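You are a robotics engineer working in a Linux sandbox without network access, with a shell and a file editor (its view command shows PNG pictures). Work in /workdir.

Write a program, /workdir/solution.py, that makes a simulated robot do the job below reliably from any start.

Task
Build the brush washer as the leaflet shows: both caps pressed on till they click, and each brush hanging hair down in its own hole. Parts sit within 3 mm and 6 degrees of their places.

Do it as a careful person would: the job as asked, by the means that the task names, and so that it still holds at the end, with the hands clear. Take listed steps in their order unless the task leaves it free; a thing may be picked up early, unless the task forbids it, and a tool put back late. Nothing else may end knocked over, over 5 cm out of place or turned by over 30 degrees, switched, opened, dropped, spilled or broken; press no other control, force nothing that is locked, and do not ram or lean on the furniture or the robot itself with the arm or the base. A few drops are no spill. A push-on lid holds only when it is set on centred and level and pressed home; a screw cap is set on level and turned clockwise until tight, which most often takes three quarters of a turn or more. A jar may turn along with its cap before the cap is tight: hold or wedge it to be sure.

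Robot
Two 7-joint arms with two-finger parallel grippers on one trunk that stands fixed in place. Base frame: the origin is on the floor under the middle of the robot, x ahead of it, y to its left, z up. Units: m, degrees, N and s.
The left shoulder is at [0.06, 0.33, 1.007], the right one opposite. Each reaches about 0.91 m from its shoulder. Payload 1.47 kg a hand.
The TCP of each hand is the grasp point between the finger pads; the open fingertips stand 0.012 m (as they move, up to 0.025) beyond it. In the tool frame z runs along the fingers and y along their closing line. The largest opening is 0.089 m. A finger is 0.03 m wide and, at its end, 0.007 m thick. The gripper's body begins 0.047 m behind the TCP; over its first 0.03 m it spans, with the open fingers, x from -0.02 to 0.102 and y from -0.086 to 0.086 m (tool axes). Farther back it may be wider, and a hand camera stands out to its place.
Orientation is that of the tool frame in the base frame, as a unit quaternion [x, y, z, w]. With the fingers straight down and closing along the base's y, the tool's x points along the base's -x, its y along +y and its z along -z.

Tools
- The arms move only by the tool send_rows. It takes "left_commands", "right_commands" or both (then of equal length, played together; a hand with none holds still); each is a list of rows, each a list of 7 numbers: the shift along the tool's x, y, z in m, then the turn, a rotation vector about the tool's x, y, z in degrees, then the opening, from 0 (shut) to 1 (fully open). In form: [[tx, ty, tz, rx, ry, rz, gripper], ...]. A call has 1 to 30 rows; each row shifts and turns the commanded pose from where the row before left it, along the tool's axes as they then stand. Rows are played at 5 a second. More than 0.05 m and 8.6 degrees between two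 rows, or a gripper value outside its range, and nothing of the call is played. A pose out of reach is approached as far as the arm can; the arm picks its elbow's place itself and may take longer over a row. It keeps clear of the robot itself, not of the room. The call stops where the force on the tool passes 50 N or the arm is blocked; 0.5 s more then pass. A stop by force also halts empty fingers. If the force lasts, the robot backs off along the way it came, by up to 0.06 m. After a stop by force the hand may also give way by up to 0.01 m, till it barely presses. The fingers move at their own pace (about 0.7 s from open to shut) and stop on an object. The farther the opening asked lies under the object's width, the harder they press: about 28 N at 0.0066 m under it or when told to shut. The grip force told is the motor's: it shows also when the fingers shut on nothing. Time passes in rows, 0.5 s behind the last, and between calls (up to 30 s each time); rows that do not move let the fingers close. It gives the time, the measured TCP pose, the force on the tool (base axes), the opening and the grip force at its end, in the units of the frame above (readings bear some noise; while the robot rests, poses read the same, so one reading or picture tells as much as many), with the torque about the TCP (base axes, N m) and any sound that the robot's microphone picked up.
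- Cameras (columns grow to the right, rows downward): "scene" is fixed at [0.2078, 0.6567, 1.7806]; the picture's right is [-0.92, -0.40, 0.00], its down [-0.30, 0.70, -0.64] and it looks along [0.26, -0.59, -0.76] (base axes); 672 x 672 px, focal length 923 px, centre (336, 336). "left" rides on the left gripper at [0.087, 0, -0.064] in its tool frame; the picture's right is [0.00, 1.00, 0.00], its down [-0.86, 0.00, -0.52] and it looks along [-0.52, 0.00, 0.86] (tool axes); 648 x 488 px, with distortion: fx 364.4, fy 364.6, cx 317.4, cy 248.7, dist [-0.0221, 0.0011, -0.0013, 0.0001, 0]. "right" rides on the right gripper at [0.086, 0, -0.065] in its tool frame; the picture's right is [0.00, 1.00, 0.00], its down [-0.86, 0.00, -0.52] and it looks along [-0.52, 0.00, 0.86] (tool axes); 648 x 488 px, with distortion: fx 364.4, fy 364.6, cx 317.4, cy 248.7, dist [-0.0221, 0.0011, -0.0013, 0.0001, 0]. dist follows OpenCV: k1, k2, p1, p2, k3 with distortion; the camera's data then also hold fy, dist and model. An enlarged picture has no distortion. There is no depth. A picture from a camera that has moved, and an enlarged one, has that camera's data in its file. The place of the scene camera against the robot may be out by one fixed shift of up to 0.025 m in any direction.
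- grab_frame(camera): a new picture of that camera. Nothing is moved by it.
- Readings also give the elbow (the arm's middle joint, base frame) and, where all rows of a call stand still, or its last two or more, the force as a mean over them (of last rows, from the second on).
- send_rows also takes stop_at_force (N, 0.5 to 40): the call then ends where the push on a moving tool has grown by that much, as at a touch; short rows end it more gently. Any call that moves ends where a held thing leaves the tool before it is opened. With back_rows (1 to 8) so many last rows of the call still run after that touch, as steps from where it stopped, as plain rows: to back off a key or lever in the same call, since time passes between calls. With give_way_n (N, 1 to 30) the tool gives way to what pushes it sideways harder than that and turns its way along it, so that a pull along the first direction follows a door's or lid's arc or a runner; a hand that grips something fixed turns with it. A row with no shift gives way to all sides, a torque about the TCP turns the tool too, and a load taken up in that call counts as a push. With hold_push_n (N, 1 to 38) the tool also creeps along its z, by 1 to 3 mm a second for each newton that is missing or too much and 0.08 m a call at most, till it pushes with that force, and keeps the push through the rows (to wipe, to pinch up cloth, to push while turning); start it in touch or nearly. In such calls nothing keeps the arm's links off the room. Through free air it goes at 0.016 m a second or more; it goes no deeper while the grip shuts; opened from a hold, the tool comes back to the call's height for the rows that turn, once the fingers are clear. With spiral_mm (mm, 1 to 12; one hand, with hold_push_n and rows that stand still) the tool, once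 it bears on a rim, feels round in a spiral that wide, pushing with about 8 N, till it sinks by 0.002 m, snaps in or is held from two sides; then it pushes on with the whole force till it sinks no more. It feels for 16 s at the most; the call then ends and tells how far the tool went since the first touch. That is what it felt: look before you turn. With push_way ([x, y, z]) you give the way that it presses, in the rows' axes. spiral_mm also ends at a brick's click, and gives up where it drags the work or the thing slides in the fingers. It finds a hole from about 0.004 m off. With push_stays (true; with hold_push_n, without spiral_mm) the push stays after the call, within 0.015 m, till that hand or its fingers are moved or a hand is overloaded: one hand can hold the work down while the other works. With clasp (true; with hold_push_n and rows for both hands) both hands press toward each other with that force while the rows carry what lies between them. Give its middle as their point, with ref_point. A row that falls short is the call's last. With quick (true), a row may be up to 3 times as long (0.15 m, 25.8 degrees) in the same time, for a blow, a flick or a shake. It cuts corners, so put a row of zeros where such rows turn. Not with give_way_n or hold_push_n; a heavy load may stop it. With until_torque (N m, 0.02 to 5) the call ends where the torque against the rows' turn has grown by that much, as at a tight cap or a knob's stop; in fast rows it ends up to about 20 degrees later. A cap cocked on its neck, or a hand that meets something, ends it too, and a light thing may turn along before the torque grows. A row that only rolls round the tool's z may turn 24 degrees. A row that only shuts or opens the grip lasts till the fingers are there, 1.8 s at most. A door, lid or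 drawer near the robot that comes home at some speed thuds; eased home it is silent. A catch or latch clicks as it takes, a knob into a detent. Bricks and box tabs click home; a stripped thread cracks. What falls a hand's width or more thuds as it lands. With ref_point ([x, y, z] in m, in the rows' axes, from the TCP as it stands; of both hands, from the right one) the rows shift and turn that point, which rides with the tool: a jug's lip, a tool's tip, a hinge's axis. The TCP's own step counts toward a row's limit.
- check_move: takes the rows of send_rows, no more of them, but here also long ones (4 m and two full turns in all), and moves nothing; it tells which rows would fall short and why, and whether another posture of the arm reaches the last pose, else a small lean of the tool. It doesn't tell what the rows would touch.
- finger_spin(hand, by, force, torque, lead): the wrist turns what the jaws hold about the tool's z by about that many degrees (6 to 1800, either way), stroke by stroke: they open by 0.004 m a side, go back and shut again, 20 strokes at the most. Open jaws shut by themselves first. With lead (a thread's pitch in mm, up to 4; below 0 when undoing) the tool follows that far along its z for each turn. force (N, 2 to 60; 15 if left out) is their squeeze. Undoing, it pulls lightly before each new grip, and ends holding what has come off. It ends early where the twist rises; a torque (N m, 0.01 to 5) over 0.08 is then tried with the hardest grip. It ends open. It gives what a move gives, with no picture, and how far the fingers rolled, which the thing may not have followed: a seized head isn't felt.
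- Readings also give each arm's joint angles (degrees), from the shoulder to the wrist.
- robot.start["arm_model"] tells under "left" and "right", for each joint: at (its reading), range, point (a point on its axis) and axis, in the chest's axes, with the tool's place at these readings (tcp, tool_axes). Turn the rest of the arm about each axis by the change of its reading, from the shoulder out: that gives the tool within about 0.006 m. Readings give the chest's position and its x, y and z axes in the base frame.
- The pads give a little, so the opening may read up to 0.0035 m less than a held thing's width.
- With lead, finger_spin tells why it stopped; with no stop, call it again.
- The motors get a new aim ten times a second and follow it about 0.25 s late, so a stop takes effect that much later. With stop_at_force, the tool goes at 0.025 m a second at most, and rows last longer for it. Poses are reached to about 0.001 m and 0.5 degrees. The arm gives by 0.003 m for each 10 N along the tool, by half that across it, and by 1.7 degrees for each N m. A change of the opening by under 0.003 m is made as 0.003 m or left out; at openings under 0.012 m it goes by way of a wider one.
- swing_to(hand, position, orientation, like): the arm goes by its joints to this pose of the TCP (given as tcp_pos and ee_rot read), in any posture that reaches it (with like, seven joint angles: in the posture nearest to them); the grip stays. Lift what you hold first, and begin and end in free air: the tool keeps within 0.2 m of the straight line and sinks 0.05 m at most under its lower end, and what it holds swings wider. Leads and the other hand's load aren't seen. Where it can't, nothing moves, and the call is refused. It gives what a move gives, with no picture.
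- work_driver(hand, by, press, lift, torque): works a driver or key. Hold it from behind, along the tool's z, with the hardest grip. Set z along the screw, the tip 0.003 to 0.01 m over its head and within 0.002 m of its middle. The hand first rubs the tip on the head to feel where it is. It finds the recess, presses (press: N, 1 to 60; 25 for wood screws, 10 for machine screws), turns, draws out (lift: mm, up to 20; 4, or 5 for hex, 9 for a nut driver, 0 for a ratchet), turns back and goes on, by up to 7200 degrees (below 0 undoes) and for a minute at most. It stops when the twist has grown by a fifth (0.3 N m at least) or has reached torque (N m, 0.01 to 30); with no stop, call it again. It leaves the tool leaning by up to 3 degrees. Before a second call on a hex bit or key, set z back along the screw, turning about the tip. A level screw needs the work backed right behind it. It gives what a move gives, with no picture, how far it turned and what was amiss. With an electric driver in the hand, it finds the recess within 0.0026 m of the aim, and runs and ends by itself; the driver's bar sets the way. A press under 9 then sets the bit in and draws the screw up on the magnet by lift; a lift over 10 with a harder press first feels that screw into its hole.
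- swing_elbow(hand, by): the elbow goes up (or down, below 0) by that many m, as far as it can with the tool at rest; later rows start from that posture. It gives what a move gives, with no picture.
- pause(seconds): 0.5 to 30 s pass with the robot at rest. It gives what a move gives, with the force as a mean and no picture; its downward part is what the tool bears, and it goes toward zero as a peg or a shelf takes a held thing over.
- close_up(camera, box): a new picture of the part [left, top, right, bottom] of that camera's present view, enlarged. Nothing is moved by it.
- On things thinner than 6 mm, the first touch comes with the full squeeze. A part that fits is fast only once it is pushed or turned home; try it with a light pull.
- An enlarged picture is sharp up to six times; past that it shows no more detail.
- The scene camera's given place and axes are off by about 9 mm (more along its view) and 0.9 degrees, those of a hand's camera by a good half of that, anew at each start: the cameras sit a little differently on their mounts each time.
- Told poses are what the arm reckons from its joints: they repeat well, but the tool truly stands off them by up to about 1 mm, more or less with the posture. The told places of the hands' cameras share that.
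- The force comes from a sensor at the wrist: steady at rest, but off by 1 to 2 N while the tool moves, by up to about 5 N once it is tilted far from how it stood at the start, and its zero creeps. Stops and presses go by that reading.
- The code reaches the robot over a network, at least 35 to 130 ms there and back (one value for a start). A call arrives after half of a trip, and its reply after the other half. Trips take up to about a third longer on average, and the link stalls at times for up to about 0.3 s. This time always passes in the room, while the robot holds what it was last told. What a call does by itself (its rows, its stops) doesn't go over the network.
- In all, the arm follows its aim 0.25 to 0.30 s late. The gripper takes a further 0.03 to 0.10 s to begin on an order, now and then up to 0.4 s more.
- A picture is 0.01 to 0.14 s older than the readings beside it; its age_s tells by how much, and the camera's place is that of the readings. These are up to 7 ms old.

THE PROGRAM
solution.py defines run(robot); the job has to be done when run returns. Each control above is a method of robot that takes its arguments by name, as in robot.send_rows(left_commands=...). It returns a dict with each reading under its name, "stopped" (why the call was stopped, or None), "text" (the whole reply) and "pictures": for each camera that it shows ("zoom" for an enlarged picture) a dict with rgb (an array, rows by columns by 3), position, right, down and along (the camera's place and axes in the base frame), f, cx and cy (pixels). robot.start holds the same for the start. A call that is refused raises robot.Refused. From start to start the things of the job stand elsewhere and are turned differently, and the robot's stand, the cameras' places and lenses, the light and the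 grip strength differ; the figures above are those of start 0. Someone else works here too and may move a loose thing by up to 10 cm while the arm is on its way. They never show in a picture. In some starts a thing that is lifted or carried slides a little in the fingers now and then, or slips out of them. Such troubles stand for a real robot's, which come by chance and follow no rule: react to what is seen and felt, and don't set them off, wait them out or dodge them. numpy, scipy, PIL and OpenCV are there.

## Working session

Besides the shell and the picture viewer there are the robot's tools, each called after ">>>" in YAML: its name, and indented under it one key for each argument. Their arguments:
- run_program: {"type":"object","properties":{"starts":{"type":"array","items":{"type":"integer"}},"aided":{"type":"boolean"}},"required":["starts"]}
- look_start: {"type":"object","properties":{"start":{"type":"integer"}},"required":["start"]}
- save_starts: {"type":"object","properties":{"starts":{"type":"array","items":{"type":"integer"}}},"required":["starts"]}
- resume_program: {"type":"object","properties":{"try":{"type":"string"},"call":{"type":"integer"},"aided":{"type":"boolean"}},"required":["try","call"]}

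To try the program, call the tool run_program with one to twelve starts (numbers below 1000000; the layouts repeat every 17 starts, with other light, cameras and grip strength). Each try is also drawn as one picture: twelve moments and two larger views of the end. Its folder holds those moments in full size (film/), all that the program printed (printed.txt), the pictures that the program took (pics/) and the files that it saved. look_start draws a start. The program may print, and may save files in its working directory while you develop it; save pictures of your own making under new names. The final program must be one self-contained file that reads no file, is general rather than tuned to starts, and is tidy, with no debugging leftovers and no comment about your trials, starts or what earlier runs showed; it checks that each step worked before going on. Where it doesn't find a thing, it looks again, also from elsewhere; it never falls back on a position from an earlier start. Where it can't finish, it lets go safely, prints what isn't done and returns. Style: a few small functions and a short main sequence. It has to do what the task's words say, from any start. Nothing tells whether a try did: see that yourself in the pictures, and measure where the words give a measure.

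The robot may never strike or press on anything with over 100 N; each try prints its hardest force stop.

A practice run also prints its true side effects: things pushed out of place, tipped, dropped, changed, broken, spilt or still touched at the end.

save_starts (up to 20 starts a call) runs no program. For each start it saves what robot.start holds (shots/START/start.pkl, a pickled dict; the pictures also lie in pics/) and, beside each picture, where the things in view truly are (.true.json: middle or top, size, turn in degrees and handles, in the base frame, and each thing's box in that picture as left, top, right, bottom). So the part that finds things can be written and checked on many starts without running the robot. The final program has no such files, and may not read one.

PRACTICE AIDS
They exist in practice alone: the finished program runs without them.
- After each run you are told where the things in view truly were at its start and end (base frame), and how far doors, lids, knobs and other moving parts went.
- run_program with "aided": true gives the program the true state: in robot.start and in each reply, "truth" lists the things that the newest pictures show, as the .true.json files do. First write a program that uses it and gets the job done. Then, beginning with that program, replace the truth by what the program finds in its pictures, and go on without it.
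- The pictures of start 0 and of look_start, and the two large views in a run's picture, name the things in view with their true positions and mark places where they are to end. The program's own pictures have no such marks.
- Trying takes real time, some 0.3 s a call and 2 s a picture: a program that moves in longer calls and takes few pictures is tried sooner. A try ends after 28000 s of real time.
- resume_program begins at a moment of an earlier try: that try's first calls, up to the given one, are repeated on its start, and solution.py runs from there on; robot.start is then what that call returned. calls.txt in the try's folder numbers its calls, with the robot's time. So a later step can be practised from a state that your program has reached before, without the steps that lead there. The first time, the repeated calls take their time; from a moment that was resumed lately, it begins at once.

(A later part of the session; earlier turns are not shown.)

>>> run_program:
  starts: [100,101,102,103,104,105,106,107,108,109,110,111]
  aided: true

```text
start 100: the program ran to its end; ended at 510 s after 385 calls; force stops 0; side effects: none; picture: runs/024_start100/film.png
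truly, at the start (base frame, m): washer base middle [0.645, 0.007, 0.774], turned -84.0 degrees; rinsing pot middle [0.622, 0.351, 0.792], turned -90.0 degrees; pot sieve middle [0.621, 0.261, 0.801], turned -90.0 degrees; washer post middle [0.712, 0.356, 0.845], turned -90.0 degrees; washer post middle [0.712, 0.296, 0.845], turned -90.0 degrees; brush rail middle [0.72, -0.278, 0.769], turned -90.0 degrees; orange brush middle [0.629, -0.28, 0.778], turned 0.0 degrees; teal brush middle [0.673, -0.28, 0.778], turned 0.0 degrees; pink brush middle [0.585, -0.281, 0.778], turned 0.0 degrees; post cap middle [0.711, 0.206, 0.772], turned -90.0 degrees; post cap middle [0.656, 0.206, 0.772], turned -90.0 degrees; blank sheet middle [0.63, -0.51, 0.76], its own corners [[0.549, -0.433, 0.761], [0.561, -0.598, 0.761], [0.711, -0.587, 0.761], [0.699, -0.422, 0.761]], 100% lying open
truly, at the end (base frame, m): washer base middle [0.645, 0.007, 0.774], turned -84.0 degrees; rinsing pot middle [0.615, 0.005, 0.8], turned -117.0 degrees; pot sieve middle [0.614, 0.006, 0.813], turned -86.0 degrees; washer post middle [0.691, -0.083, 0.853], turned -116.0 degrees; washer post middle [0.669, 0.106, 0.853], turned -98.0 degrees; brush rail middle [0.68, 0.012, 0.918], turned -83.0 degrees; orange brush middle [0.675, 0.06, 0.9], turned 12.0 degrees; teal brush middle [0.681, 0.013, 0.9], turned 12.0 degrees; pink brush middle [0.686, -0.034, 0.9], turned 13.0 degrees; post cap middle [0.668, 0.106, 0.931], turned -84.0 degrees; post cap middle [0.692, -0.082, 0.931], turned -109.0 degrees; blank sheet middle [0.63, -0.51, 0.76], its own corners [[0.549, -0.433, 0.761], [0.561, -0.598, 0.761], [0.711, -0.587, 0.761], [0.699, -0.422, 0.761]], 100% lying open; hanging part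 tray middle [0.652, -0.278, 0.768], turned -90.0 degrees; washer part tray middle [0.656, 0.286, 0.77], turned -90.0 degrees
truly, parts that move: brush drawer slides from 0 (shut) to 300 (open) mm: 0 at the start, 0 to 0 on the way, 0 at the end; mixing flap turns from 0 (shut) to 180 (open) degrees: 180 at the start, 180 to 180 on the way, 180 at the end

start 101: the program ran to its end; ended at 511 s after 409 calls; force stops 0; side effects: none; picture: runs/024_start101/film.png
truly, at the start (base frame, m): washer base middle [0.531, 0.008, 0.774], turned -84.0 degrees; rinsing pot middle [0.523, 0.376, 0.792], turned -91.0 degrees; pot sieve middle [0.521, 0.286, 0.801], turned -91.0 degrees; washer post middle [0.614, 0.379, 0.845], turned -91.0 degrees; washer post middle [0.612, 0.319, 0.845], turned -91.0 degrees; brush rail middle [0.624, -0.294, 0.769], turned -89.0 degrees; orange brush middle [0.534, -0.297, 0.778], turned 1.0 degrees; teal brush middle [0.578, -0.296, 0.778], turned 1.0 degrees; pink brush middle [0.49, -0.298, 0.778], turned 1.0 degrees; post cap middle [0.61, 0.229, 0.772], turned -91.0 degrees; post cap middle [0.555, 0.23, 0.772], turned -91.0 degrees; hanging part tray middle [0.558, -0.295, 0.768], turned -89.0 degrees; washer part tray middle [0.557, 0.31, 0.77], turned -91.0 degrees; washer leaflet middle [0.765, 0.045, 0.893], turned -90.0 degrees
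truly, at the end (base frame, m): washer base middle [0.531, 0.008, 0.774], turned -84.0 degrees; rinsing pot middle [0.502, 0.004, 0.8], turned -115.0 degrees; pot sieve middle [0.502, 0.003, 0.813], turned -83.0 degrees; washer post middle [0.557, 0.107, 0.853], turned -116.0 degrees; washer post middle [0.577, -0.082, 0.853], turned -115.0 degrees; brush rail middle [0.568, 0.014, 0.918], turned -83.0 degrees; orange brush middle [0.561, 0.061, 0.9], turned 23.0 degrees; teal brush middle [0.569, 0.014, 0.9], turned 13.0 degrees; pink brush middle [0.574, -0.033, 0.9], turned 14.0 degrees; post cap middle [0.558, 0.108, 0.931], turned -98.0 degrees; post cap middle [0.578, -0.081, 0.931], turned -108.0 degrees; blank sheet middle [0.53, -0.51, 0.76], its own corners [[0.449, -0.433, 0.761], [0.461, -0.598, 0.761], [0.61, -0.587, 0.761], [0.599, -0.423, 0.761]], 100% lying open; washer part tray middle [0.557, 0.31, 0.77], turned -91.0 degrees; hanging part tray middle [0.557, -0.295, 0.768], turned -89.0 degrees
truly, parts that move: brush drawer slides from 0 (shut) to 300 (open) mm: 0 at the start, 0 to 0 on the way, 0 at the end; mixing flap turns from 0 (shut) to 180 (open) degrees: 180 at the start, 180 to 180 on the way, 180 at the end
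Trying again: the post is no longer where it was.

start 102: the program ran to its end; ended at 338 s after 261 calls; force stops 0; side effects: none; picture: runs/024_start102/film.png
truly, at the start (base frame, m): washer base middle [0.623, -0.052, 0.774], turned -91.0 degrees; rinsing pot middle [0.569, 0.291, 0.792], turned -95.0 degrees; pot sieve middle [0.561, 0.202, 0.801], turned -95.0 degrees; washer post middle [0.659, 0.288, 0.845], turned -95.0 degrees; washer post middle [0.654, 0.229, 0.845], turned -95.0 degrees; brush rail middle [0.667, -0.322, 0.769], turned -93.0 degrees; orange brush middle [0.577, -0.319, 0.778], turned -3.0 degrees; teal brush middle [0.621, -0.321, 0.778], turned -3.0 degrees; pink brush middle [0.533, -0.316, 0.778], turned -3.0 degrees; post cap middle [0.645, 0.139, 0.772], turned -95.0 degrees; post cap middle [0.591, 0.144, 0.772], turned -95.0 degrees; hanging part tray middle [0.601, -0.318, 0.768], turned -93.0 degrees; washer part tray middle [0.598, 0.224, 0.77], turned -95.0 degrees; washer leaflet middle [0.818, -0.012, 0.893], turned -89.0 degrees
truly, at the end (base frame, m): washer base middle [0.623, -0.052, 0.774], turned -91.0 degrees; rinsing pot middle [0.593, -0.051, 0.8], turned -122.0 degrees; pot sieve middle [0.593, -0.051, 0.813], turned -91.0 degrees; washer post middle [0.656, -0.147, 0.853], turned -111.0 degrees; washer post middle [0.662, 0.043, 0.853], turned -96.0 degrees; brush rail middle [0.667, -0.322, 0.769], turned -93.0 degrees; orange brush middle [0.577, -0.319, 0.778], turned -3.0 degrees; teal brush middle [0.621, -0.321, 0.778], turned -3.0 degrees; pink brush middle [0.533, -0.316, 0.778], turned -3.0 degrees; post cap middle [0.645, 0.139, 0.772], turned -95.0 degrees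; post cap middle [0.591, 0.144, 0.772], turned -95.0 degrees; blank sheet middle [0.58, -0.56, 0.76], its own corners [[0.499, -0.483, 0.761], [0.511, -0.648, 0.761], [0.66, -0.637, 0.761], [0.649, -0.473, 0.761]], 100% lying open; hanging part tray middle [0.601, -0.318, 0.768], turned -93.0 degrees; washer part tray middle [0.598, 0.224, 0.77], turned -95.0 degrees
truly, parts that move: brush drawer slides from 0 (shut) to 300 (open) mm: 0 at the start, 0 to 0 on the way, 0 at the end; mixing flap turns from 0 (shut) to 180 (open) degrees: 180 at the start, 180 to 180 on the way, 180 at the end
Trying again: the rail is no longer where it was.
Trying again: the rail is no longer where it was.
Trying again: the rail is no longer where it was.
Trying again: the rail is no longer where it was.
Stopped: the rail could not be put on. Not done: rail, cap, cap, orange brush, teal brush, pink brush

start 103: the program ran to its end; ended at 504 s after 400 calls; force stops 0; side effects: none; picture: runs/024_start103/film.png
truly, at the start (base frame, m): washer base middle [0.524, -0.148, 0.774], turned -86.0 degrees; rinsing pot middle [0.508, 0.191, 0.792], turned -92.0 degrees; pot sieve middle [0.504, 0.101, 0.801], turned -92.0 degrees; washer post middle [0.598, 0.193, 0.845], turned -92.0 degrees; washer post middle [0.596, 0.133, 0.845], turned -92.0 degrees; brush rail middle [0.61, -0.423, 0.769], turned -86.0 degrees; orange brush middle [0.52, -0.431, 0.778], turned 4.0 degrees; teal brush middle [0.564, -0.428, 0.778], turned 4.0 degrees; pink brush middle [0.476, -0.434, 0.778], turned 4.0 degrees; post cap middle [0.592, 0.043, 0.772], turned -92.0 degrees; post cap middle [0.537, 0.045, 0.772], turned -92.0 degrees; washer part tray middle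 [0.54, 0.125, 0.77], turned -92.0 degrees; hanging part tray middle [0.544, -0.428, 0.768], turned -86.0 degrees
truly, at the end (base frame, m): washer base middle [0.524, -0.148, 0.774], turned -86.0 degrees; rinsing pot middle [0.494, -0.149, 0.8], turned -109.0 degrees; pot sieve middle [0.493, -0.15, 0.813], turned -86.0 degrees; washer post middle [0.567, -0.24, 0.853], turned -118.0 degrees; washer post middle [0.554, -0.05, 0.853], turned -101.0 degrees; brush rail middle [0.561, -0.145, 0.918], turned -87.0 degrees; orange brush middle [0.559, -0.098, 0.9], turned 10.0 degrees; teal brush middle [0.561, -0.146, 0.9], turned 11.0 degrees; pink brush middle [0.563, -0.193, 0.9], turned 1.0 degrees; post cap middle [0.555, -0.051, 0.931], turned -92.0 degrees; post cap middle [0.567, -0.24, 0.931], turned -104.0 degrees; hanging part tray middle [0.544, -0.428, 0.768], turned -86.0 degrees; blank sheet middle [0.53, -0.66, 0.76], its own corners [[0.449, -0.583, 0.761], [0.461, -0.748, 0.761], [0.61, -0.737, 0.761], [0.599, -0.573, 0.761]], 100% lying open
truly, parts that move: brush drawer slides from 0 (shut) to 300 (open) mm: 0 at the start, 0 to 0 on the way, 0 at the end; mixing flap turns from 0 (shut) to 180 (open) degrees: 180 at the start, 180 to 180 on the way, 180 at the end
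Trying again: the sieve is no longer where it was.

start 104: the program ran to its end; ended at 520 s after 384 calls; force stops 0; side effects: none; picture: runs/024_start104/film.png
truly, at the start (base frame, m): washer base middle [0.676, -0.081, 0.774], turned -86.0 degrees; rinsing pot middle [0.61, 0.26, 0.792], turned -92.0 degrees; pot sieve middle [0.607, 0.171, 0.801], turned -92.0 degrees; washer post middle [0.701, 0.263, 0.845], turned -92.0 degrees; washer post middle [0.699, 0.203, 0.845], turned -92.0 degrees; brush rail middle [0.726, -0.36, 0.769], turned -90.0 degrees; orange brush middle [0.635, -0.362, 0.778], turned 0.0 degrees; teal brush middle [0.679, -0.362, 0.778], turned 0.0 degrees; pink brush middle [0.591, -0.362, 0.778], turned 0.0 degrees; post cap middle [0.696, 0.113, 0.772], turned -92.0 degrees; post cap middle [0.641, 0.115, 0.772], turned -92.0 degrees
truly, at the end (base frame, m): washer base middle [0.676, -0.081, 0.774], turned -86.0 degrees; rinsing pot middle [0.645, -0.084, 0.8], turned -106.0 degrees; pot sieve middle [0.644, -0.085, 0.813], turned -87.0 degrees; washer post middle [0.718, -0.173, 0.854], turned -119.0 degrees; washer post middle [0.704, 0.016, 0.853], turned -101.0 degrees; brush rail middle [0.711, -0.078, 0.918], turned -85.0 degrees; orange brush middle [0.707, -0.029, 0.9], turned 13.0 degrees; teal brush middle [0.711, -0.078, 0.9], turned 10.0 degrees; pink brush middle [0.716, -0.127, 0.9], turned 0.0 degrees; post cap middle [0.702, 0.016, 0.931], turned -102.0 degrees; post cap middle [0.718, -0.173, 0.931], turned -100.0 degrees; hanging part tray middle [0.66, -0.36, 0.768], turned -90.0 degrees; blank sheet middle [0.63, -0.61, 0.76], its own corners [[0.549, -0.533, 0.761],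 [0.561, -0.698, 0.761], [0.71, -0.687, 0.761], [0.699, -0.523, 0.761]], 100% lying open
truly, parts that move: brush drawer slides from 0 (shut) to 300 (open) mm: 0 at the start, 0 to 0 on the way, 0 at the end; mixing flap turns from 0 (shut) to 180 (open) degrees: 180 at the start, 180 to 180 on the way, 180 at the end

start 105: the program ran to its end; ended at 493 s after 383 calls; force stops 0; side effects: none; picture: runs/024_start105/film.png
truly, at the start (base frame, m): washer base middle [0.674, -0.089, 0.774], turned -94.0 degrees; rinsing pot middle [0.619, 0.268, 0.792], turned -90.0 degrees; pot sieve middle [0.619, 0.178, 0.801], turned -90.0 degrees; washer post middle [0.709, 0.273, 0.845], turned -90.0 degrees; washer post middle [0.709, 0.213, 0.845], turned -90.0 degrees; brush rail middle [0.708, -0.376, 0.769], turned -89.0 degrees; orange brush middle [0.617, -0.38, 0.778], turned 1.0 degrees; teal brush middle [0.661, -0.379, 0.778], turned 1.0 degrees; pink brush middle [0.573, -0.381, 0.778], turned 1.0 degrees; post cap middle [0.708, 0.123, 0.772], turned -90.0 degrees; post cap middle [0.653, 0.123, 0.772], turned -90.0 degrees
truly, at the end (base frame, m): washer base middle [0.674, -0.089, 0.774], turned -94.0 degrees; rinsing pot middle [0.644, -0.087, 0.8], turned -106.0 degrees; pot sieve middle [0.644, -0.087, 0.813], turned -95.0 degrees; washer post middle [0.702, -0.186, 0.853], turned -110.0 degrees; washer post middle [0.716, 0.003, 0.853], turned -95.0 degrees; brush rail middle [0.708, -0.091, 0.918], turned -95.0 degrees; orange brush middle [0.711, -0.044, 0.9], turned 18.0 degrees; teal brush middle [0.708, -0.091, 0.9], turned -9.0 degrees; pink brush middle [0.704, -0.139, 0.9], turned 3.0 degrees;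 post cap middle [0.716, 0.003, 0.931], turned -93.0 degrees; post cap middle [0.7, -0.186, 0.931], turned -98.0 degrees; hanging part tray middle [0.638, -0.378, 0.768], turned -89.0 degrees; blank sheet middle [0.63, -0.61, 0.76], its own corners [[0.549, -0.533, 0.761], [0.561, -0.698, 0.761], [0.711, -0.687, 0.761], [0.699, -0.522, 0.761]], 100% lying open
truly, parts that move: brush drawer slides from 0 (shut) to 300 (open) mm: 0 at the start, 0 to 0 on the way, 0 at the end; mixing flap turns from 0 (shut) to 180 (open) degrees: 180 at the start, 180 to 180 on the way, 180 at the end

start 106: the program ran to its end; ended at 534 s after 405 calls; force stops 0; side effects: none; picture: runs/024_start106/film.png
truly, at the start (base frame, m): washer base middle [0.695, -0.083, 0.774], turned -92.0 degrees; rinsing pot middle [0.666, 0.258, 0.792], turned -93.0 degrees; pot sieve middle [0.661, 0.168, 0.801], turned -93.0 degrees; washer post middle [0.757, 0.258, 0.845], turned -93.0 degrees; washer post middle [0.753, 0.198, 0.845], turned -93.0 degrees; brush rail middle [0.769, -0.399, 0.769], turned -90.0 degrees; orange brush middle [0.678, -0.401, 0.778], turned 0.0 degrees; teal brush middle [0.722, -0.401, 0.778], turned 0.0 degrees; pink brush middle [0.634, -0.401, 0.778], turned 0.0 degrees; post cap middle [0.748, 0.108, 0.772], turned -93.0 degrees; post cap middle [0.693, 0.111, 0.772], turned -93.0 degrees; blank sheet middle [0.68, -0.61, 0.76], its own corners [[0.599, -0.533, 0.761], [0.611, -0.698, 0.761], [0.761, -0.687, 0.761], [0.749, -0.522, 0.761]], 100% lying open
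truly, at the end (base frame, m): washer base middle [0.695, -0.083, 0.774], turned -92.0 degrees; rinsing pot middle [0.665, -0.081, 0.8], turned -111.0 degrees; pot sieve middle [0.665, -0.081, 0.813], turned -93.0 degrees; washer post middle [0.734, 0.011, 0.853], turned -94.0 degrees; washer post middle [0.728, -0.179, 0.853], turned -110.0 degrees; brush rail middle [0.732, -0.084, 0.918], turned 89.0 degrees; orange brush middle [0.734, -0.036, 0.9], turned 4.0 degrees; teal brush middle [0.732, -0.084, 0.9], turned 1.0 degrees; pink brush middle [0.73, -0.133, 0.9], turned 4.0 degrees; post cap middle [0.734, 0.011, 0.931], turned -94.0 degrees; post cap middle [0.729, -0.18, 0.931], turned -99.0 degrees; hanging part tray middle [0.703, -0.399, 0.768], turned -90.0 degrees
truly, parts that move: brush drawer slides from 0 (shut) to 300 (open) mm: 0 at the start, 0 to 0 on the way, 0 at the end; mixing flap turns from 0 (shut) to 180 (open) degrees: 180 at the start, 180 to 180 on the way, 180 at the end
Trying again: the cap is no longer where it was.

start 107: the program ran to its end; ended at 552 s after 423 calls; force stops 0; side effects: none; picture: runs/024_start107/film.png
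truly, at the start (base frame, m): washer base middle [0.64, -0.137, 0.774], turned -83.0 degrees; rinsing pot middle [0.592, 0.205, 0.792], turned -87.0 degrees; pot sieve middle [0.596, 0.115, 0.801], turned -87.0 degrees; washer post middle [0.682, 0.214, 0.845], turned -87.0 degrees; washer post middle [0.685, 0.154, 0.845], turned -87.0 degrees; brush rail middle [0.711, -0.422, 0.769], turned -91.0 degrees; orange brush middle [0.621, -0.423, 0.778], turned -1.0 degrees; teal brush middle [0.665, -0.423, 0.778], turned -1.0 degrees; pink brush middle [0.577, -0.422, 0.778], turned -1.0 degrees; post cap middle [0.688, 0.064, 0.772], turned -87.0 degrees; post cap middle [0.634, 0.062, 0.772], turned -87.0 degrees; washer part tray middle [0.63, 0.142, 0.77], turned -87.0 degrees; blank sheet middle [0.63, -0.66, 0.76], its own corners [[0.549, -0.583, 0.761], [0.561, -0.748, 0.761], [0.71, -0.737, 0.761], [0.699, -0.573, 0.761]], 100% lying open
truly, at the end (base frame, m): washer base middle [0.64, -0.137, 0.774], turned -83.0 degrees; rinsing pot middle [0.611, -0.14, 0.8], turned -111.0 degrees; pot sieve middle [0.611, -0.141, 0.813], turned -83.0 degrees; washer post middle [0.689, -0.226, 0.853], turned -112.0 degrees; washer post middle [0.663, -0.038, 0.853], turned -96.0 degrees; brush rail middle [0.675, -0.131, 0.918], turned -82.0 degrees; orange brush middle [0.67, -0.083, 0.9], turned 4.0 degrees; teal brush middle [0.677, -0.131, 0.9], turned 15.0 degrees; pink brush middle [0.681, -0.18, 0.9], turned 4.0 degrees; post cap middle [0.661, -0.037, 0.931], turned -77.0 degrees; post cap middle [0.689, -0.224, 0.931], turned -115.0 degrees; hanging part tray middle [0.644, -0.421, 0.768], turned -91.0 degrees
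truly, parts that move: brush drawer slides from 0 (shut) to 300 (open) mm: 0 at the start, 0 to 0 on the way, 0 at the end; mixing flap turns from 0 (shut) to 180 (open) degrees: 180 at the start, 180 to 180 on the way, 180 at the end
Trying again: the cap is no longer where it was.
Trying again: the fingers missed the teal brush.

start 108: the program ran to its end; ended at 528 s after 403 calls; force stops 0; side effects: none; picture: runs/024_start108/film.png
truly, at the start (base frame, m): washer base middle [0.7, -0.035, 0.774], turned -94.0 degrees; rinsing pot middle [0.658, 0.323, 0.792], turned -89.0 degrees; pot sieve middle [0.66, 0.233, 0.801], turned -89.0 degrees; washer post middle [0.748, 0.33, 0.845], turned -89.0 degrees; washer post middle [0.749, 0.27, 0.845], turned -89.0 degrees; brush rail middle [0.764, -0.344, 0.769], turned -87.0 degrees; orange brush middle [0.674, -0.351, 0.778], turned 3.0 degrees; teal brush middle [0.718, -0.348, 0.778], turned 3.0 degrees; pink brush middle [0.63, -0.353, 0.778], turned 3.0 degrees; post cap middle [0.751, 0.18, 0.772], turned -89.0 degrees; post cap middle [0.696, 0.179, 0.772], turned -89.0 degrees
truly, at the end (base frame, m): washer base middle [0.7, -0.035, 0.774], turned -94.0 degrees; rinsing pot middle [0.671, -0.034, 0.8], turned -105.0 degrees; pot sieve middle [0.671, -0.035, 0.813], turned -94.0 degrees; washer post middle [0.729, -0.132, 0.853], turned -107.0 degrees; washer post middle [0.742, 0.058, 0.853], turned -93.0 degrees; brush rail middle [0.735, -0.038, 0.918], turned -94.0 degrees; orange brush middle [0.739, 0.01, 0.9], turned 11.0 degrees; teal brush middle [0.734, -0.038, 0.9], turned 2.0 degrees; pink brush middle [0.731, -0.086, 0.9], turned 1.0 degrees; post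 cap middle [0.742, 0.058, 0.931], turned -104.0 degrees; post cap middle [0.727, -0.132, 0.931], turned -98.0 degrees; blank sheet middle [0.68, -0.56, 0.76], its own corners [[0.599, -0.483, 0.761], [0.611, -0.648, 0.761], [0.76, -0.637, 0.761], [0.749, -0.473, 0.761]], 100% lying open
truly, parts that move: brush drawer slides from 0 (shut) to 300 (open) mm: 0 at the start, 0 to 0 on the way, 0 at the end; mixing flap turns from 0 (shut) to 180 (open) degrees: 180 at the start, 180 to 180 on the way, 180 at the end
Trying again: the cap is no longer where it was.

start 109: the program ran to its end; ended at 475 s after 382 calls; force stops 0; side effects: none; picture: runs/024_start109/film.png
truly, at the start (base frame, m): washer base middle [0.583, 0.056, 0.774], turned -88.0 degrees; rinsing pot middle [0.566, 0.385, 0.792], turned -87.0 degrees; pot sieve middle [0.57, 0.295, 0.801], turned -87.0 degrees; washer post middle [0.656, 0.394, 0.845], turned -87.0 degrees; washer post middle [0.659, 0.334, 0.845], turned -87.0 degrees; brush rail middle [0.662, -0.22, 0.769], turned -91.0 degrees; orange brush middle [0.572, -0.22, 0.778], turned -1.0 degrees; teal brush middle [0.616, -0.221, 0.778], turned -1.0 degrees; pink brush middle [0.528, -0.219, 0.778], turned -1.0 degrees; post cap middle [0.663, 0.244, 0.772], turned -87.0 degrees; post cap middle [0.608, 0.241, 0.772], turned -87.0 degrees; washer part tray middle [0.604, 0.321, 0.77], turned -87.0 degrees; blank sheet middle [0.58, -0.46, 0.76], its own corners [[0.499, -0.383, 0.761], [0.511, -0.548, 0.761], [0.66, -0.537, 0.761], [0.649, -0.373, 0.761]], 100% lying open; washer leaflet middle [0.815, 0.095, 0.893], turned -90.0 degrees; brush drawer middle [0.646, 0.14, 0.648], slid to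 0.0 (shut 0.0, open 0.3)
truly, at the end (base frame, m): washer base middle [0.583, 0.056, 0.774], turned -88.0 degrees; rinsing pot middle [0.553, 0.056, 0.8], turned -112.0 degrees; pot sieve middle [0.553, 0.055, 0.813], turned -89.0 degrees; washer post middle [0.615, 0.152, 0.853], turned -100.0 degrees; washer post middle [0.623, -0.038, 0.853], turned -115.0 degrees; brush rail middle [0.618, 0.056, 0.918], turned -87.0 degrees; orange brush middle [0.615, 0.104, 0.9], turned 18.0 degrees; teal brush middle [0.617, 0.056, 0.9], turned 18.0 degrees; pink brush middle [0.622, 0.009, 0.9], turned -1.0 degrees; post cap middle [0.613, 0.152, 0.931], turned -87.0 degrees; post cap middle [0.623, -0.038, 0.931], turned -106.0 degrees; blank sheet middle [0.58, -0.46, 0.76], its own corners [[0.499, -0.383, 0.761], [0.511, -0.548, 0.761], [0.66, -0.537, 0.761], [0.649, -0.373, 0.761]], 100% lying open; washer part tray middle [0.604, 0.321, 0.77], turned -87.0 degrees; hanging part tray middle [0.598, -0.218, 0.768], turned -91.0 degrees
truly, parts that move: brush drawer slides from 0 (shut) to 300 (open) mm: 0 at the start, 0 to 0 on the way, 0 at the end; mixing flap turns from 0 (shut) to 180 (open) degrees: 180 at the start, 180 to 180 on the way, 180 at the end

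start 110: the program ran to its end; ended at 483 s after 384 calls; force stops 0; side effects: none; picture: runs/024_start110/film.png
truly, at the start (base frame, m): washer base middle [0.665, -0.148, 0.774], turned -92.0 degrees; rinsing pot middle [0.593, 0.198, 0.792], turned -86.0 degrees; pot sieve middle [0.599, 0.108, 0.801], turned -86.0 degrees; washer post middle [0.683, 0.209, 0.845], turned -86.0 degrees; washer post middle [0.687, 0.149, 0.845], turned -86.0 degrees; brush rail middle [0.715, -0.423, 0.769], turned -91.0 degrees; orange brush middle [0.624, -0.423, 0.778], turned -2.0 degrees; teal brush middle [0.668, -0.424, 0.778], turned -2.0 degrees; pink brush middle [0.58, -0.422, 0.778], turned -2.0 degrees; post cap middle [0.693, 0.059, 0.772], turned -86.0 degrees; post cap middle [0.638, 0.055, 0.772], turned -86.0 degrees; blank sheet middle [0.63, -0.66, 0.76], its own corners [[0.549, -0.583, 0.761], [0.561, -0.748, 0.761], [0.71, -0.737, 0.761], [0.699, -0.573, 0.761]], 100% lying open
truly, at the end (base frame, m): washer base middle [0.665, -0.148, 0.774], turned -92.0 degrees; rinsing pot middle [0.635, -0.148, 0.8], turned -110.0 degrees; pot sieve middle [0.635, -0.148, 0.813], turned -93.0 degrees; washer post middle [0.697, -0.244, 0.853], turned -88.0 degrees; washer post middle [0.704, -0.054, 0.853], turned -88.0 degrees; brush rail middle [0.701, -0.147, 0.918], turned -92.0 degrees; orange brush middle [0.702, -0.099, 0.9], turned 4.0 degrees; teal brush middle [0.7, -0.146, 0.9], turned 4.0 degrees; pink brush middle [0.7, -0.196, 0.9], turned -6.0 degrees; post cap middle [0.704, -0.053, 0.931], turned -96.0 degrees; post cap middle [0.696, -0.242, 0.931], turned -116.0 degrees; hanging part tray middle [0.647,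 -0.422, 0.768], turned -92.0 degrees
truly, parts that move: brush drawer slides from 0 (shut) to 300 (open) mm: 0 at the start, 0 to 0 on the way, 0 at the end; mixing flap turns from 0 (shut) to 180 (open) degrees: 180 at the start, 180 to 180 on the way, 180 at the end

start 111: the program ran to its end; ended at 509 s after 409 calls; force stops 0; side effects: none; picture: runs/024_start111/film.png
truly, at the start (base frame, m): washer base middle [0.697, 0.004, 0.774], turned -89.0 degrees; rinsing pot middle [0.667, 0.359, 0.792], turned -92.0 degrees; pot sieve middle [0.663, 0.269, 0.801], turned -92.0 degrees; washer post middle [0.757, 0.361, 0.845], turned -92.0 degrees; washer post middle [0.755, 0.301, 0.845], turned -92.0 degrees; brush rail middle [0.761, -0.259, 0.769], turned -85.0 degrees; orange brush middle [0.671, -0.269, 0.778], turned 5.0 degrees; teal brush middle [0.715, -0.265, 0.778], turned 5.0 degrees; pink brush middle [0.627, -0.273, 0.778], turned 5.0 degrees; post cap middle [0.751, 0.211, 0.772], turned -92.0 degrees; post cap middle [0.696, 0.213, 0.772], turned -92.0 degrees; blank sheet middle [0.68, -0.51, 0.76], its own corners [[0.599, -0.433, 0.761], [0.611, -0.598, 0.761], [0.76, -0.587, 0.761], [0.749, -0.423, 0.761]], 100% lying open
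truly, at the end (base frame, m): washer base middle [0.697, 0.004, 0.774], turned -89.0 degrees; rinsing pot middle [0.667, 0.005, 0.8], turned -108.0 degrees; pot sieve middle [0.669, 0.005, 0.813], turned -89.0 degrees; washer post middle [0.731, 0.1, 0.853], turned -106.0 degrees; washer post middle [0.734, -0.09, 0.853], turned -122.0 degrees; brush rail middle [0.731, 0.004, 0.918], turned -89.0 degrees; orange brush middle [0.731, 0.053, 0.9], turned 20.0 degrees; teal brush middle [0.731, 0.005, 0.9], turned 6.0 degrees; pink brush middle [0.732, -0.043, 0.9], turned -14.0 degrees; post cap middle [0.729, 0.1, 0.931], turned -84.0 degrees; post cap middle [0.733, -0.091, 0.931], turned -107.0 degrees; blank sheet middle [0.68, -0.51, 0.76], its own corners [[0.599, -0.433, 0.761], [0.611, -0.598, 0.761], [0.76, -0.587, 0.761], [0.749, -0.423, 0.761]], 100% lying open
truly, parts that move: brush drawer slides from 0 (shut) to 300 (open) mm: 0 at the start, 0 to 0 on the way, 0 at the end; mixing flap turns from 0 (shut) to 180 (open) degrees: 180 at the start, 180 to 180 on the way, 180 at the end
```

```bash
cd /workdir && cat dev/src/a_geo.py dev/src/b_parts.py
```

```text
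"""Builds the brush washer: pot, sieve, posts, rail, caps and brushes, in the leaflet's order.

Every part is a small solid model. Its pose is found by fitting the model's edges to pictures of the
hand cameras: where it lies, how it sits in the fingers, and where it has to go.
"""
from contextlib import suppress
from dataclasses import dataclass, replace
from functools import cached_property, lru_cache
from itertools import pairwise, product

import cv2
import numpy as np
from scipy.optimize import least_squares
from scipy.spatial.transform import Rotation

MM = 0.001
UP = np.array([0.0, 0.0, 1.0])
TABLE = 0.76


# ---------------------------------------------------------------- poses (4 x 4, metres, degrees)

def pose(place=(0, 0, 0), axes=np.eye(3)):
    result = np.eye(4)
    result[:3, :3], result[:3, 3] = axes, place
    return result


def turn(*vector):
    return Rotation.from_rotvec(vector, degrees=True).as_matrix()


def angles(axes):
    return Rotation.from_matrix(axes[:3, :3]).as_rotvec(degrees=True)


def put(frame, points):
    return np.asarray(points) @ frame[:3, :3].T + frame[:3, 3]


def moved(frame, shift=(0, 0, 0), rotation=(0, 0, 0), pivot=None):
    """The frame turned about a pivot and then shifted, both along the base's axes."""
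    pivot = frame[:3, 3] if pivot is None else pivot
    return pose(pivot + shift, turn(*rotation)) @ pose(-pivot) @ frame


def raised(frame, height):
    return moved(frame, height * UP)


def between(start, end, pace, degrees=8):
    """Poses from start to end, at most so many metres and degrees apart."""
    shift, rotation = end[:3, 3] - start[:3, 3], angles(end @ inverse(start))
    count = int(max(length(shift) / pace, length(rotation) / degrees)) + 1
    return [moved(start, share * shift, share * rotation) for share in np.linspace(0, 1, count + 1)]


def leaning(heading, tilt):
    """Tool axes: fingers down and tilted toward the heading, the camera on the upper side."""
    return turn(0, 0, heading) @ turn(180, 0, 0) @ turn(0, tilt, 0)


def bearing(vector):
    return np.degrees(np.arctan2(vector[1], vector[0]))


def unit(vectors):
    return vectors / (np.linalg.norm(vectors, axis=-1, keepdims=True) + 1e-12)


inverse = np.linalg.inv
length = np.linalg.norm


# ---------------------------------------------------------------- solid models (given in mm)

def drum(z0, z1, r0, r1=None, x=0, y=0):
    return x, y, z0, z1, r0, r0 if r1 is None else r1, 0, 0


def slab(z0, z1, half_x, half_y, x=0, y=0, corner=0):
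    return x, y, z0, z1, corner, corner, half_x - corner, half_y - corner


def lathe(*profile, x=0, y=0):
    """Drums along a profile of (height, radius) pairs."""
    return [drum(a[0], b[0], a[1], b[1], x, y) for a, b in zip(profile, profile[1:]) if b[0] > a[0]]


def rim(block, share, spacing):
    """Points and tangents round a block, at a share of its height."""
    x, y, z0, z1, r0, r1, half_x, half_y = block
    radius, parts = r0 + share * (r1 - r0), []
    for quarter in range(4):
        axes = turn(0, 0, 90 * quarter)[:2, :2]
        a, b = (half_x, half_y) if quarter % 2 == 0 else (half_y, half_x)
        side = spread(2 * b, spacing) * 2 * b - b
        arc = spread(radius * np.pi / 2, spacing) * np.pi / 2
        out = np.column_stack([np.cos(np.r_[0 * side, arc]), np.sin(np.r_[0 * side, arc])])
        centre = np.column_stack([np.full(len(out), a), np.r_[side, b + 0 * arc]])
        parts.append(np.hstack([(centre + radius * out) @ axes.T + (x, y), out[:, ::-1] * (-1, 1) @ axes.T]))
    flat = np.vstack(parts)
    return np.insert(flat, (2, 4), (z0 + share * (z1 - z0), 0), axis=1)


def flanks(block, eye, spacing):
    """Points and tangents on the two lines where a drum's side turns away from the eye."""
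    x, y, z0, z1, r0, r1, half_x, half_y = block
    away = np.hypot(eye[0] - x, eye[1] - y)
    radius = r0 + (r1 - r0) * (eye[2] - z0) / (z1 - z0)
    lines = [np.empty((0, 6))]
    for sign in (1, -1) if half_x == half_y == 0 and abs(radius) < away else ():
        angle = np.arctan2(eye[1] - y, eye[0] - x) + sign * np.arccos(radius / away)
        low, high = (np.array([x + r * np.cos(angle), y + r * np.sin(angle), z]) for r, z in ((r0, z0), (r1, z1)))
        along, sight = high - low, unit(eye - low)
        points = low + spread(length(np.cross(along, sight)), spacing)[:, None] * along
        lines.append(np.hstack([points, np.broadcast_to(unit(along), points.shape)]))
    return np.vstack(lines)


def spread(size, spacing):
    count = int(round(size / spacing))
    return (np.arange(count) + 0.5) / max(count, 1)


class Shape:
    """Drums and slabs, with others cut out of them; hollows are holes that show no clear edges."""

    def __init__(self, solids, holes=(), hollows=()):
        self.blocks = np.array([*solids, *holes, *hollows], float) * MM
        self.solids, self.drawn = len(solids), len(solids) + len(holes)

    def distance(self, points):
        """About the distance to the surface, below zero inside."""
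        x, y, z0, z1, r0, r1, half_x, half_y = self.blocks.T.astype(np.float32)
        px, py, pz = np.moveaxis(np.asarray(points, np.float32)[..., None], -2, 0)
        u, v = abs(px - x) - half_x, abs(py - y) - half_y
        flat = np.hypot(np.maximum(u, 0), np.maximum(v, 0)) + np.minimum(np.maximum(u, v), 0)
        radius = r0 + (r1 - r0) * np.clip((pz - z0) / (z1 - z0), 0, 1)
        each = np.maximum(flat - radius, np.maximum(z0 - pz, pz - z1))
        return np.maximum(each[..., :self.solids].min(-1), -each[..., self.solids:].min(-1, initial=1))

    @cached_property
    def points(self):
        """Points all over the solids' sides."""
        return np.vstack([rim(block, share, 6 * MM)[:, :3] for block in self.blocks[:self.solids]
                          for share in np.linspace(0, 1, int((block[3] - block[2]) / (8 * MM)) + 2)])

    def edges(self, eye, spacing):
        """Points and tangents of all creases and of the outline seen from the eye."""
        rims = np.vstack([rim(block, share, spacing) for block in self.blocks[:self.drawn] for share in (0, 1)])
        rims = rims[np.unique(rims[:, :3].round(5), axis=0, return_index=True)[1]]
        round_it = np.radians(np.arange(7.5, 360, 15))[:, None, None]
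        probes = rims[:, :3] + 0.2 * MM * (np.sin(round_it) * UP + np.cos(round_it) * np.cross(rims[:, 3:], UP))
        bend = abs((self.distance(probes) < 0).mean(0) - 0.5)
        lines = np.vstack([rims[(bend > 0.1) & (bend < 0.45)], *(flanks(block, eye, spacing) for block in self.blocks)])
        lines = lines[abs(self.distance(lines[:, :3])) < 0.1 * MM]
        return lines[:, :3], lines[:, 3:]


@dataclass(eq=False)
class Body:
    shape: Shape
    pose: np.ndarray = None

    def distance(self, points):
        return self.shape.distance(put(inverse(self.pose), points))

    @property
    def points(self):
        return put(self.pose, self.shape.points)


def gaps(movers, others):
    """The small distances between the movers on one side and the table and the others on the other."""
    found = []
    for mover in movers:
        mine = mover.points
        found.append(mine[:, 2] - TABLE)
        for other in others:
            theirs = other.points
            for body, own, points in ((other, theirs, mine), (mover, mine, theirs)):
                near = ((points > own.min(0) - 0.03) & (points < own.max(0) + 0.03)).all(1)
                found.append(body.distance(points[near]))
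    return np.concatenate(found)


# ---------------------------------------------------------------- the parts (mm; origin at the foot, z up)

def both(make, apart=95):
    return [block for side in (-1, 1) for block in make(apart * side)]


BASE = Shape([slab(4.4, 10.4, 119.9, 67.9, corner=3), drum(12, 17.5, 33.7, y=-30), slab(12, 18, 74.8, 20.9, y=36),
              *both(lambda x: [drum(12, 27.3, 12.35, x=x, y=36)])],
             [drum(12, 17.5, 30.3, y=-30), slab(12, 18, 72.1, 18.2, y=36),
              *both(lambda x: [drum(12, 27.3, 5.2, x=x, y=36)])])
TRAY = Shape([slab(14.5, 16, 120, 100, corner=20.5)], hollows=[slab(14.5, 16, 116.6, 96.6, corner=17.1)])
POT = Shape(lathe((0, 27.5), (1.5, 29), (56, 29)), lathe((4, 26), (55, 26), (56, 27.5)))
SIEVE = Shape([drum(10, 12, 24.3), drum(12, 59, 2), *lathe((59, 7.9), (72, 7.9), (74, 6))],
              [drum(10, 12, 2.8, x=13.5 * np.cos(a), y=13.5 * np.sin(a)) for a in np.arange(6) * np.pi / 3])
POST = Shape(lathe((0, 3.5), (1.5, 5), (14, 5), (14, 7), (138.5, 7), (139, 6.6), (139, 4), (157.5, 4), (159, 2.5)))
RAIL = Shape([slab(0, 10, 108, 15)],
             [drum(0, 10, 7.12, x=x) for x in (-48, 0, 48)] + both(lambda x: [drum(0, 10, 4.63, x=x)]))
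CAP = Shape(lathe((0, 10), (13, 10), (16, 7)), lathe((0, 5.25), (1, 4.25), (13, 4.25)))
BRUSH = Shape(lathe((0, 0.4), (10, 3.2), (19, 4.4), (26, 3.9), (26, 4.2), (59, 5), (59, 5.3), (66, 5.9), (110, 5.9),
                    (110, 10.3), (115, 10.3), (115, 5.9), (160, 5.9), (171, 4.4), (172.8, 3.3), (173.7, 1.8), (174, 0)))


@lru_cache
def hand_shape(opening):
    """Fingers and gripper body in the tool's frame."""
    half = opening / MM / 2
    tip = np.sqrt(55 ** 2 - (half - 9) ** 2) - 30
    finger = ((-45, 0, 15, 0, 7), (-50, -10, 10, 7, 13), (-58, -40, 12, 2, 20), (-85, -55, 8, 10, 42))
    return Shape([slab(tip + z0, tip + z1, half_x, (y1 - y0) / 2, y=side * (half + (y0 + y1) / 2))
                  for z0, z1, half_x, y0, y1 in finger for side in (-1, 1)]
                 + [slab(-75, -43, 24, 52), slab(-145, -75, 38, 52), slab(-117, -76, 11, 16, x=-46),
                    drum(-185, -145, 50), drum(-290, -185, 70)])


CAMERA = Shape([slab(-92, -55, 18, 16, x=88), slab(-125, -80, 20, 6, x=55)])


def rest(height=0, lean=0, yaws=(0,)):
    """A way to lie on a floor, and the yaws at which that looks different."""
    return pose(height * MM * UP, turn(0, lean, 0)), yaws


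def grip(tilt, own, tool):
    """The pose in the tool's frame of a part whose own point lies at the tool's point."""
    return pose(np.array(tool) * MM, leaning(0, tilt).T) @ pose(-np.array(own) * MM)


def spins(step):
    return [pose(axes=turn(0, 0, angle)) for angle in range(0, 360, step)]


@dataclass(eq=False)
class Thing(Body):
    name: str = ""
    colour: tuple = ()
    painted: tuple = ()     # own points that show this colour
    rests: tuple = ()

    @property
    def spots(self):
        return put(self.pose, np.array(self.painted) * MM)


@dataclass(eq=False)
class Part(Thing):
    width: float = 0        # between the shut fingers
    opening: float = 0      # of the fingers on the way to it and away
    grips: tuple = ()
    symmetry: tuple = ()    # turns that leave it the same
    rolls: tuple = (pose(),)  # what the shutting fingers may do to it
    seat: np.ndarray = None  # its place in the base's frame
    on: tuple = ()          # the things that take it
    stroke: float = 0       # from first meeting them to its place
    mouths: tuple = ((0, 0, 0),)  # own points that meet them
    origin: np.ndarray = None  # where it was taken from
    misses: int = 0         # grips that failed
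    built: bool = False


def seat(x, y, z):
    return pose(np.array([x, y, z]) * MM)


def kit():
    """The base, the trays, and the parts in the order in which the leaflet puts them on."""
    base = Thing(BASE, None, "base", (65, 73, 79), [(0, 0, 12), *product((-100, 100), (-50, 10), (12,))],
                 [rest(yaws=range(0, 360, 4))])
    trays = [Thing(TRAY, None, "tray", (128, 131, 130), [(0, 0, 4), *product((-95, 30, 95), (-80, 0, 88), (4,))],
                   [rest(yaws=range(0, 180, 3))]) for _ in range(2)]
    pot = Part(POT, None, "pot", (115, 115, 117), [(0, 0, 30), *product((-20, 20), (-20, 20), (54,))], [rest()],
               0.058, 0.085, [grip(31, (0, 0, 44), (0, 0, 0))], spins(15),
               seat=seat(0, -30, 12), on=[base], stroke=0.006)
    sieve = Part(SIEVE, None, "sieve", (48, 48, 50), [(0, 0, 68)], [rest(yaws=range(0, 60, 15))],
                 0.016, 0.034, [grip(31, (0, 0, 66), (0, 0, 12))], spins(60),
                 seat=seat(0, -30, 16), on=[pot], stroke=0.052)
    posts = [Part(POST, None, "post", (105, 105, 105), [(0, 0, z) for z in (130, 90, 50)], [rest(2)],
                  0.014, 0.034, [grip(tilt, (0, 0, 119), (0, 0, 10)) for tilt in (33, 46, 60)], spins(15),
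                  seat=seat(x, 36, 14), on=[base], stroke=0.014) for x in (95, -95)]
    rail = Part(RAIL, None, "rail", (142, 112, 78), [(x, 0, 10) for x in (24, -24, 72, -72)],
                [rest(yaws=range(0, 180, 3))],
                0.03, 0.04, [grip(tilt, (x, 0, 2), (-14, 0, 24.4)) for tilt in (20, 32) for x in (20, -48)], spins(180),
                [pose(abs(roll) * 0.26 * MM * UP, turn(roll, 0, 0)) for roll in (0, -6, 6)],
                seat=seat(0, 36, 153), on=posts, stroke=0.02, mouths=[(0.095, 0, 0), (-0.095, 0, 0)])
    caps = [Part(CAP, None, "cap", (42, 42, 43), [(0, 0, 10), *product((-5, 5), (-5, 5), (10,))], [rest()],
                 0.02, 0.036, [grip(tilt, (0, 0, 5.5), (-12, 0, 22)) for tilt in (45, 33)], spins(15),
                 seat=post.seat @ seat(0, 0, 149), on=[post], stroke=0.01) for post in posts]
    brushes = [Part(BRUSH, None, name + " brush", colour, [(0, 0, z) for z in (100, 75, 130, 160)],
                    [rest(14, 90, range(0, 360, 4))],
                    0.012, 0.03, [grip(75, (0, 0, 134.5), (0, 0, 16))], spins(10),
                    seat=seat(x, 36, 53), on=[rail], stroke=0.11)
               for name, colour, x in (("orange", (146, 68, 29), -48), ("teal", (32, 86, 86), 0),
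                                       ("pink", (145, 68, 95), 48))]
    return base, trays, [pot, sieve, *posts, rail, *caps, *brushes]
```

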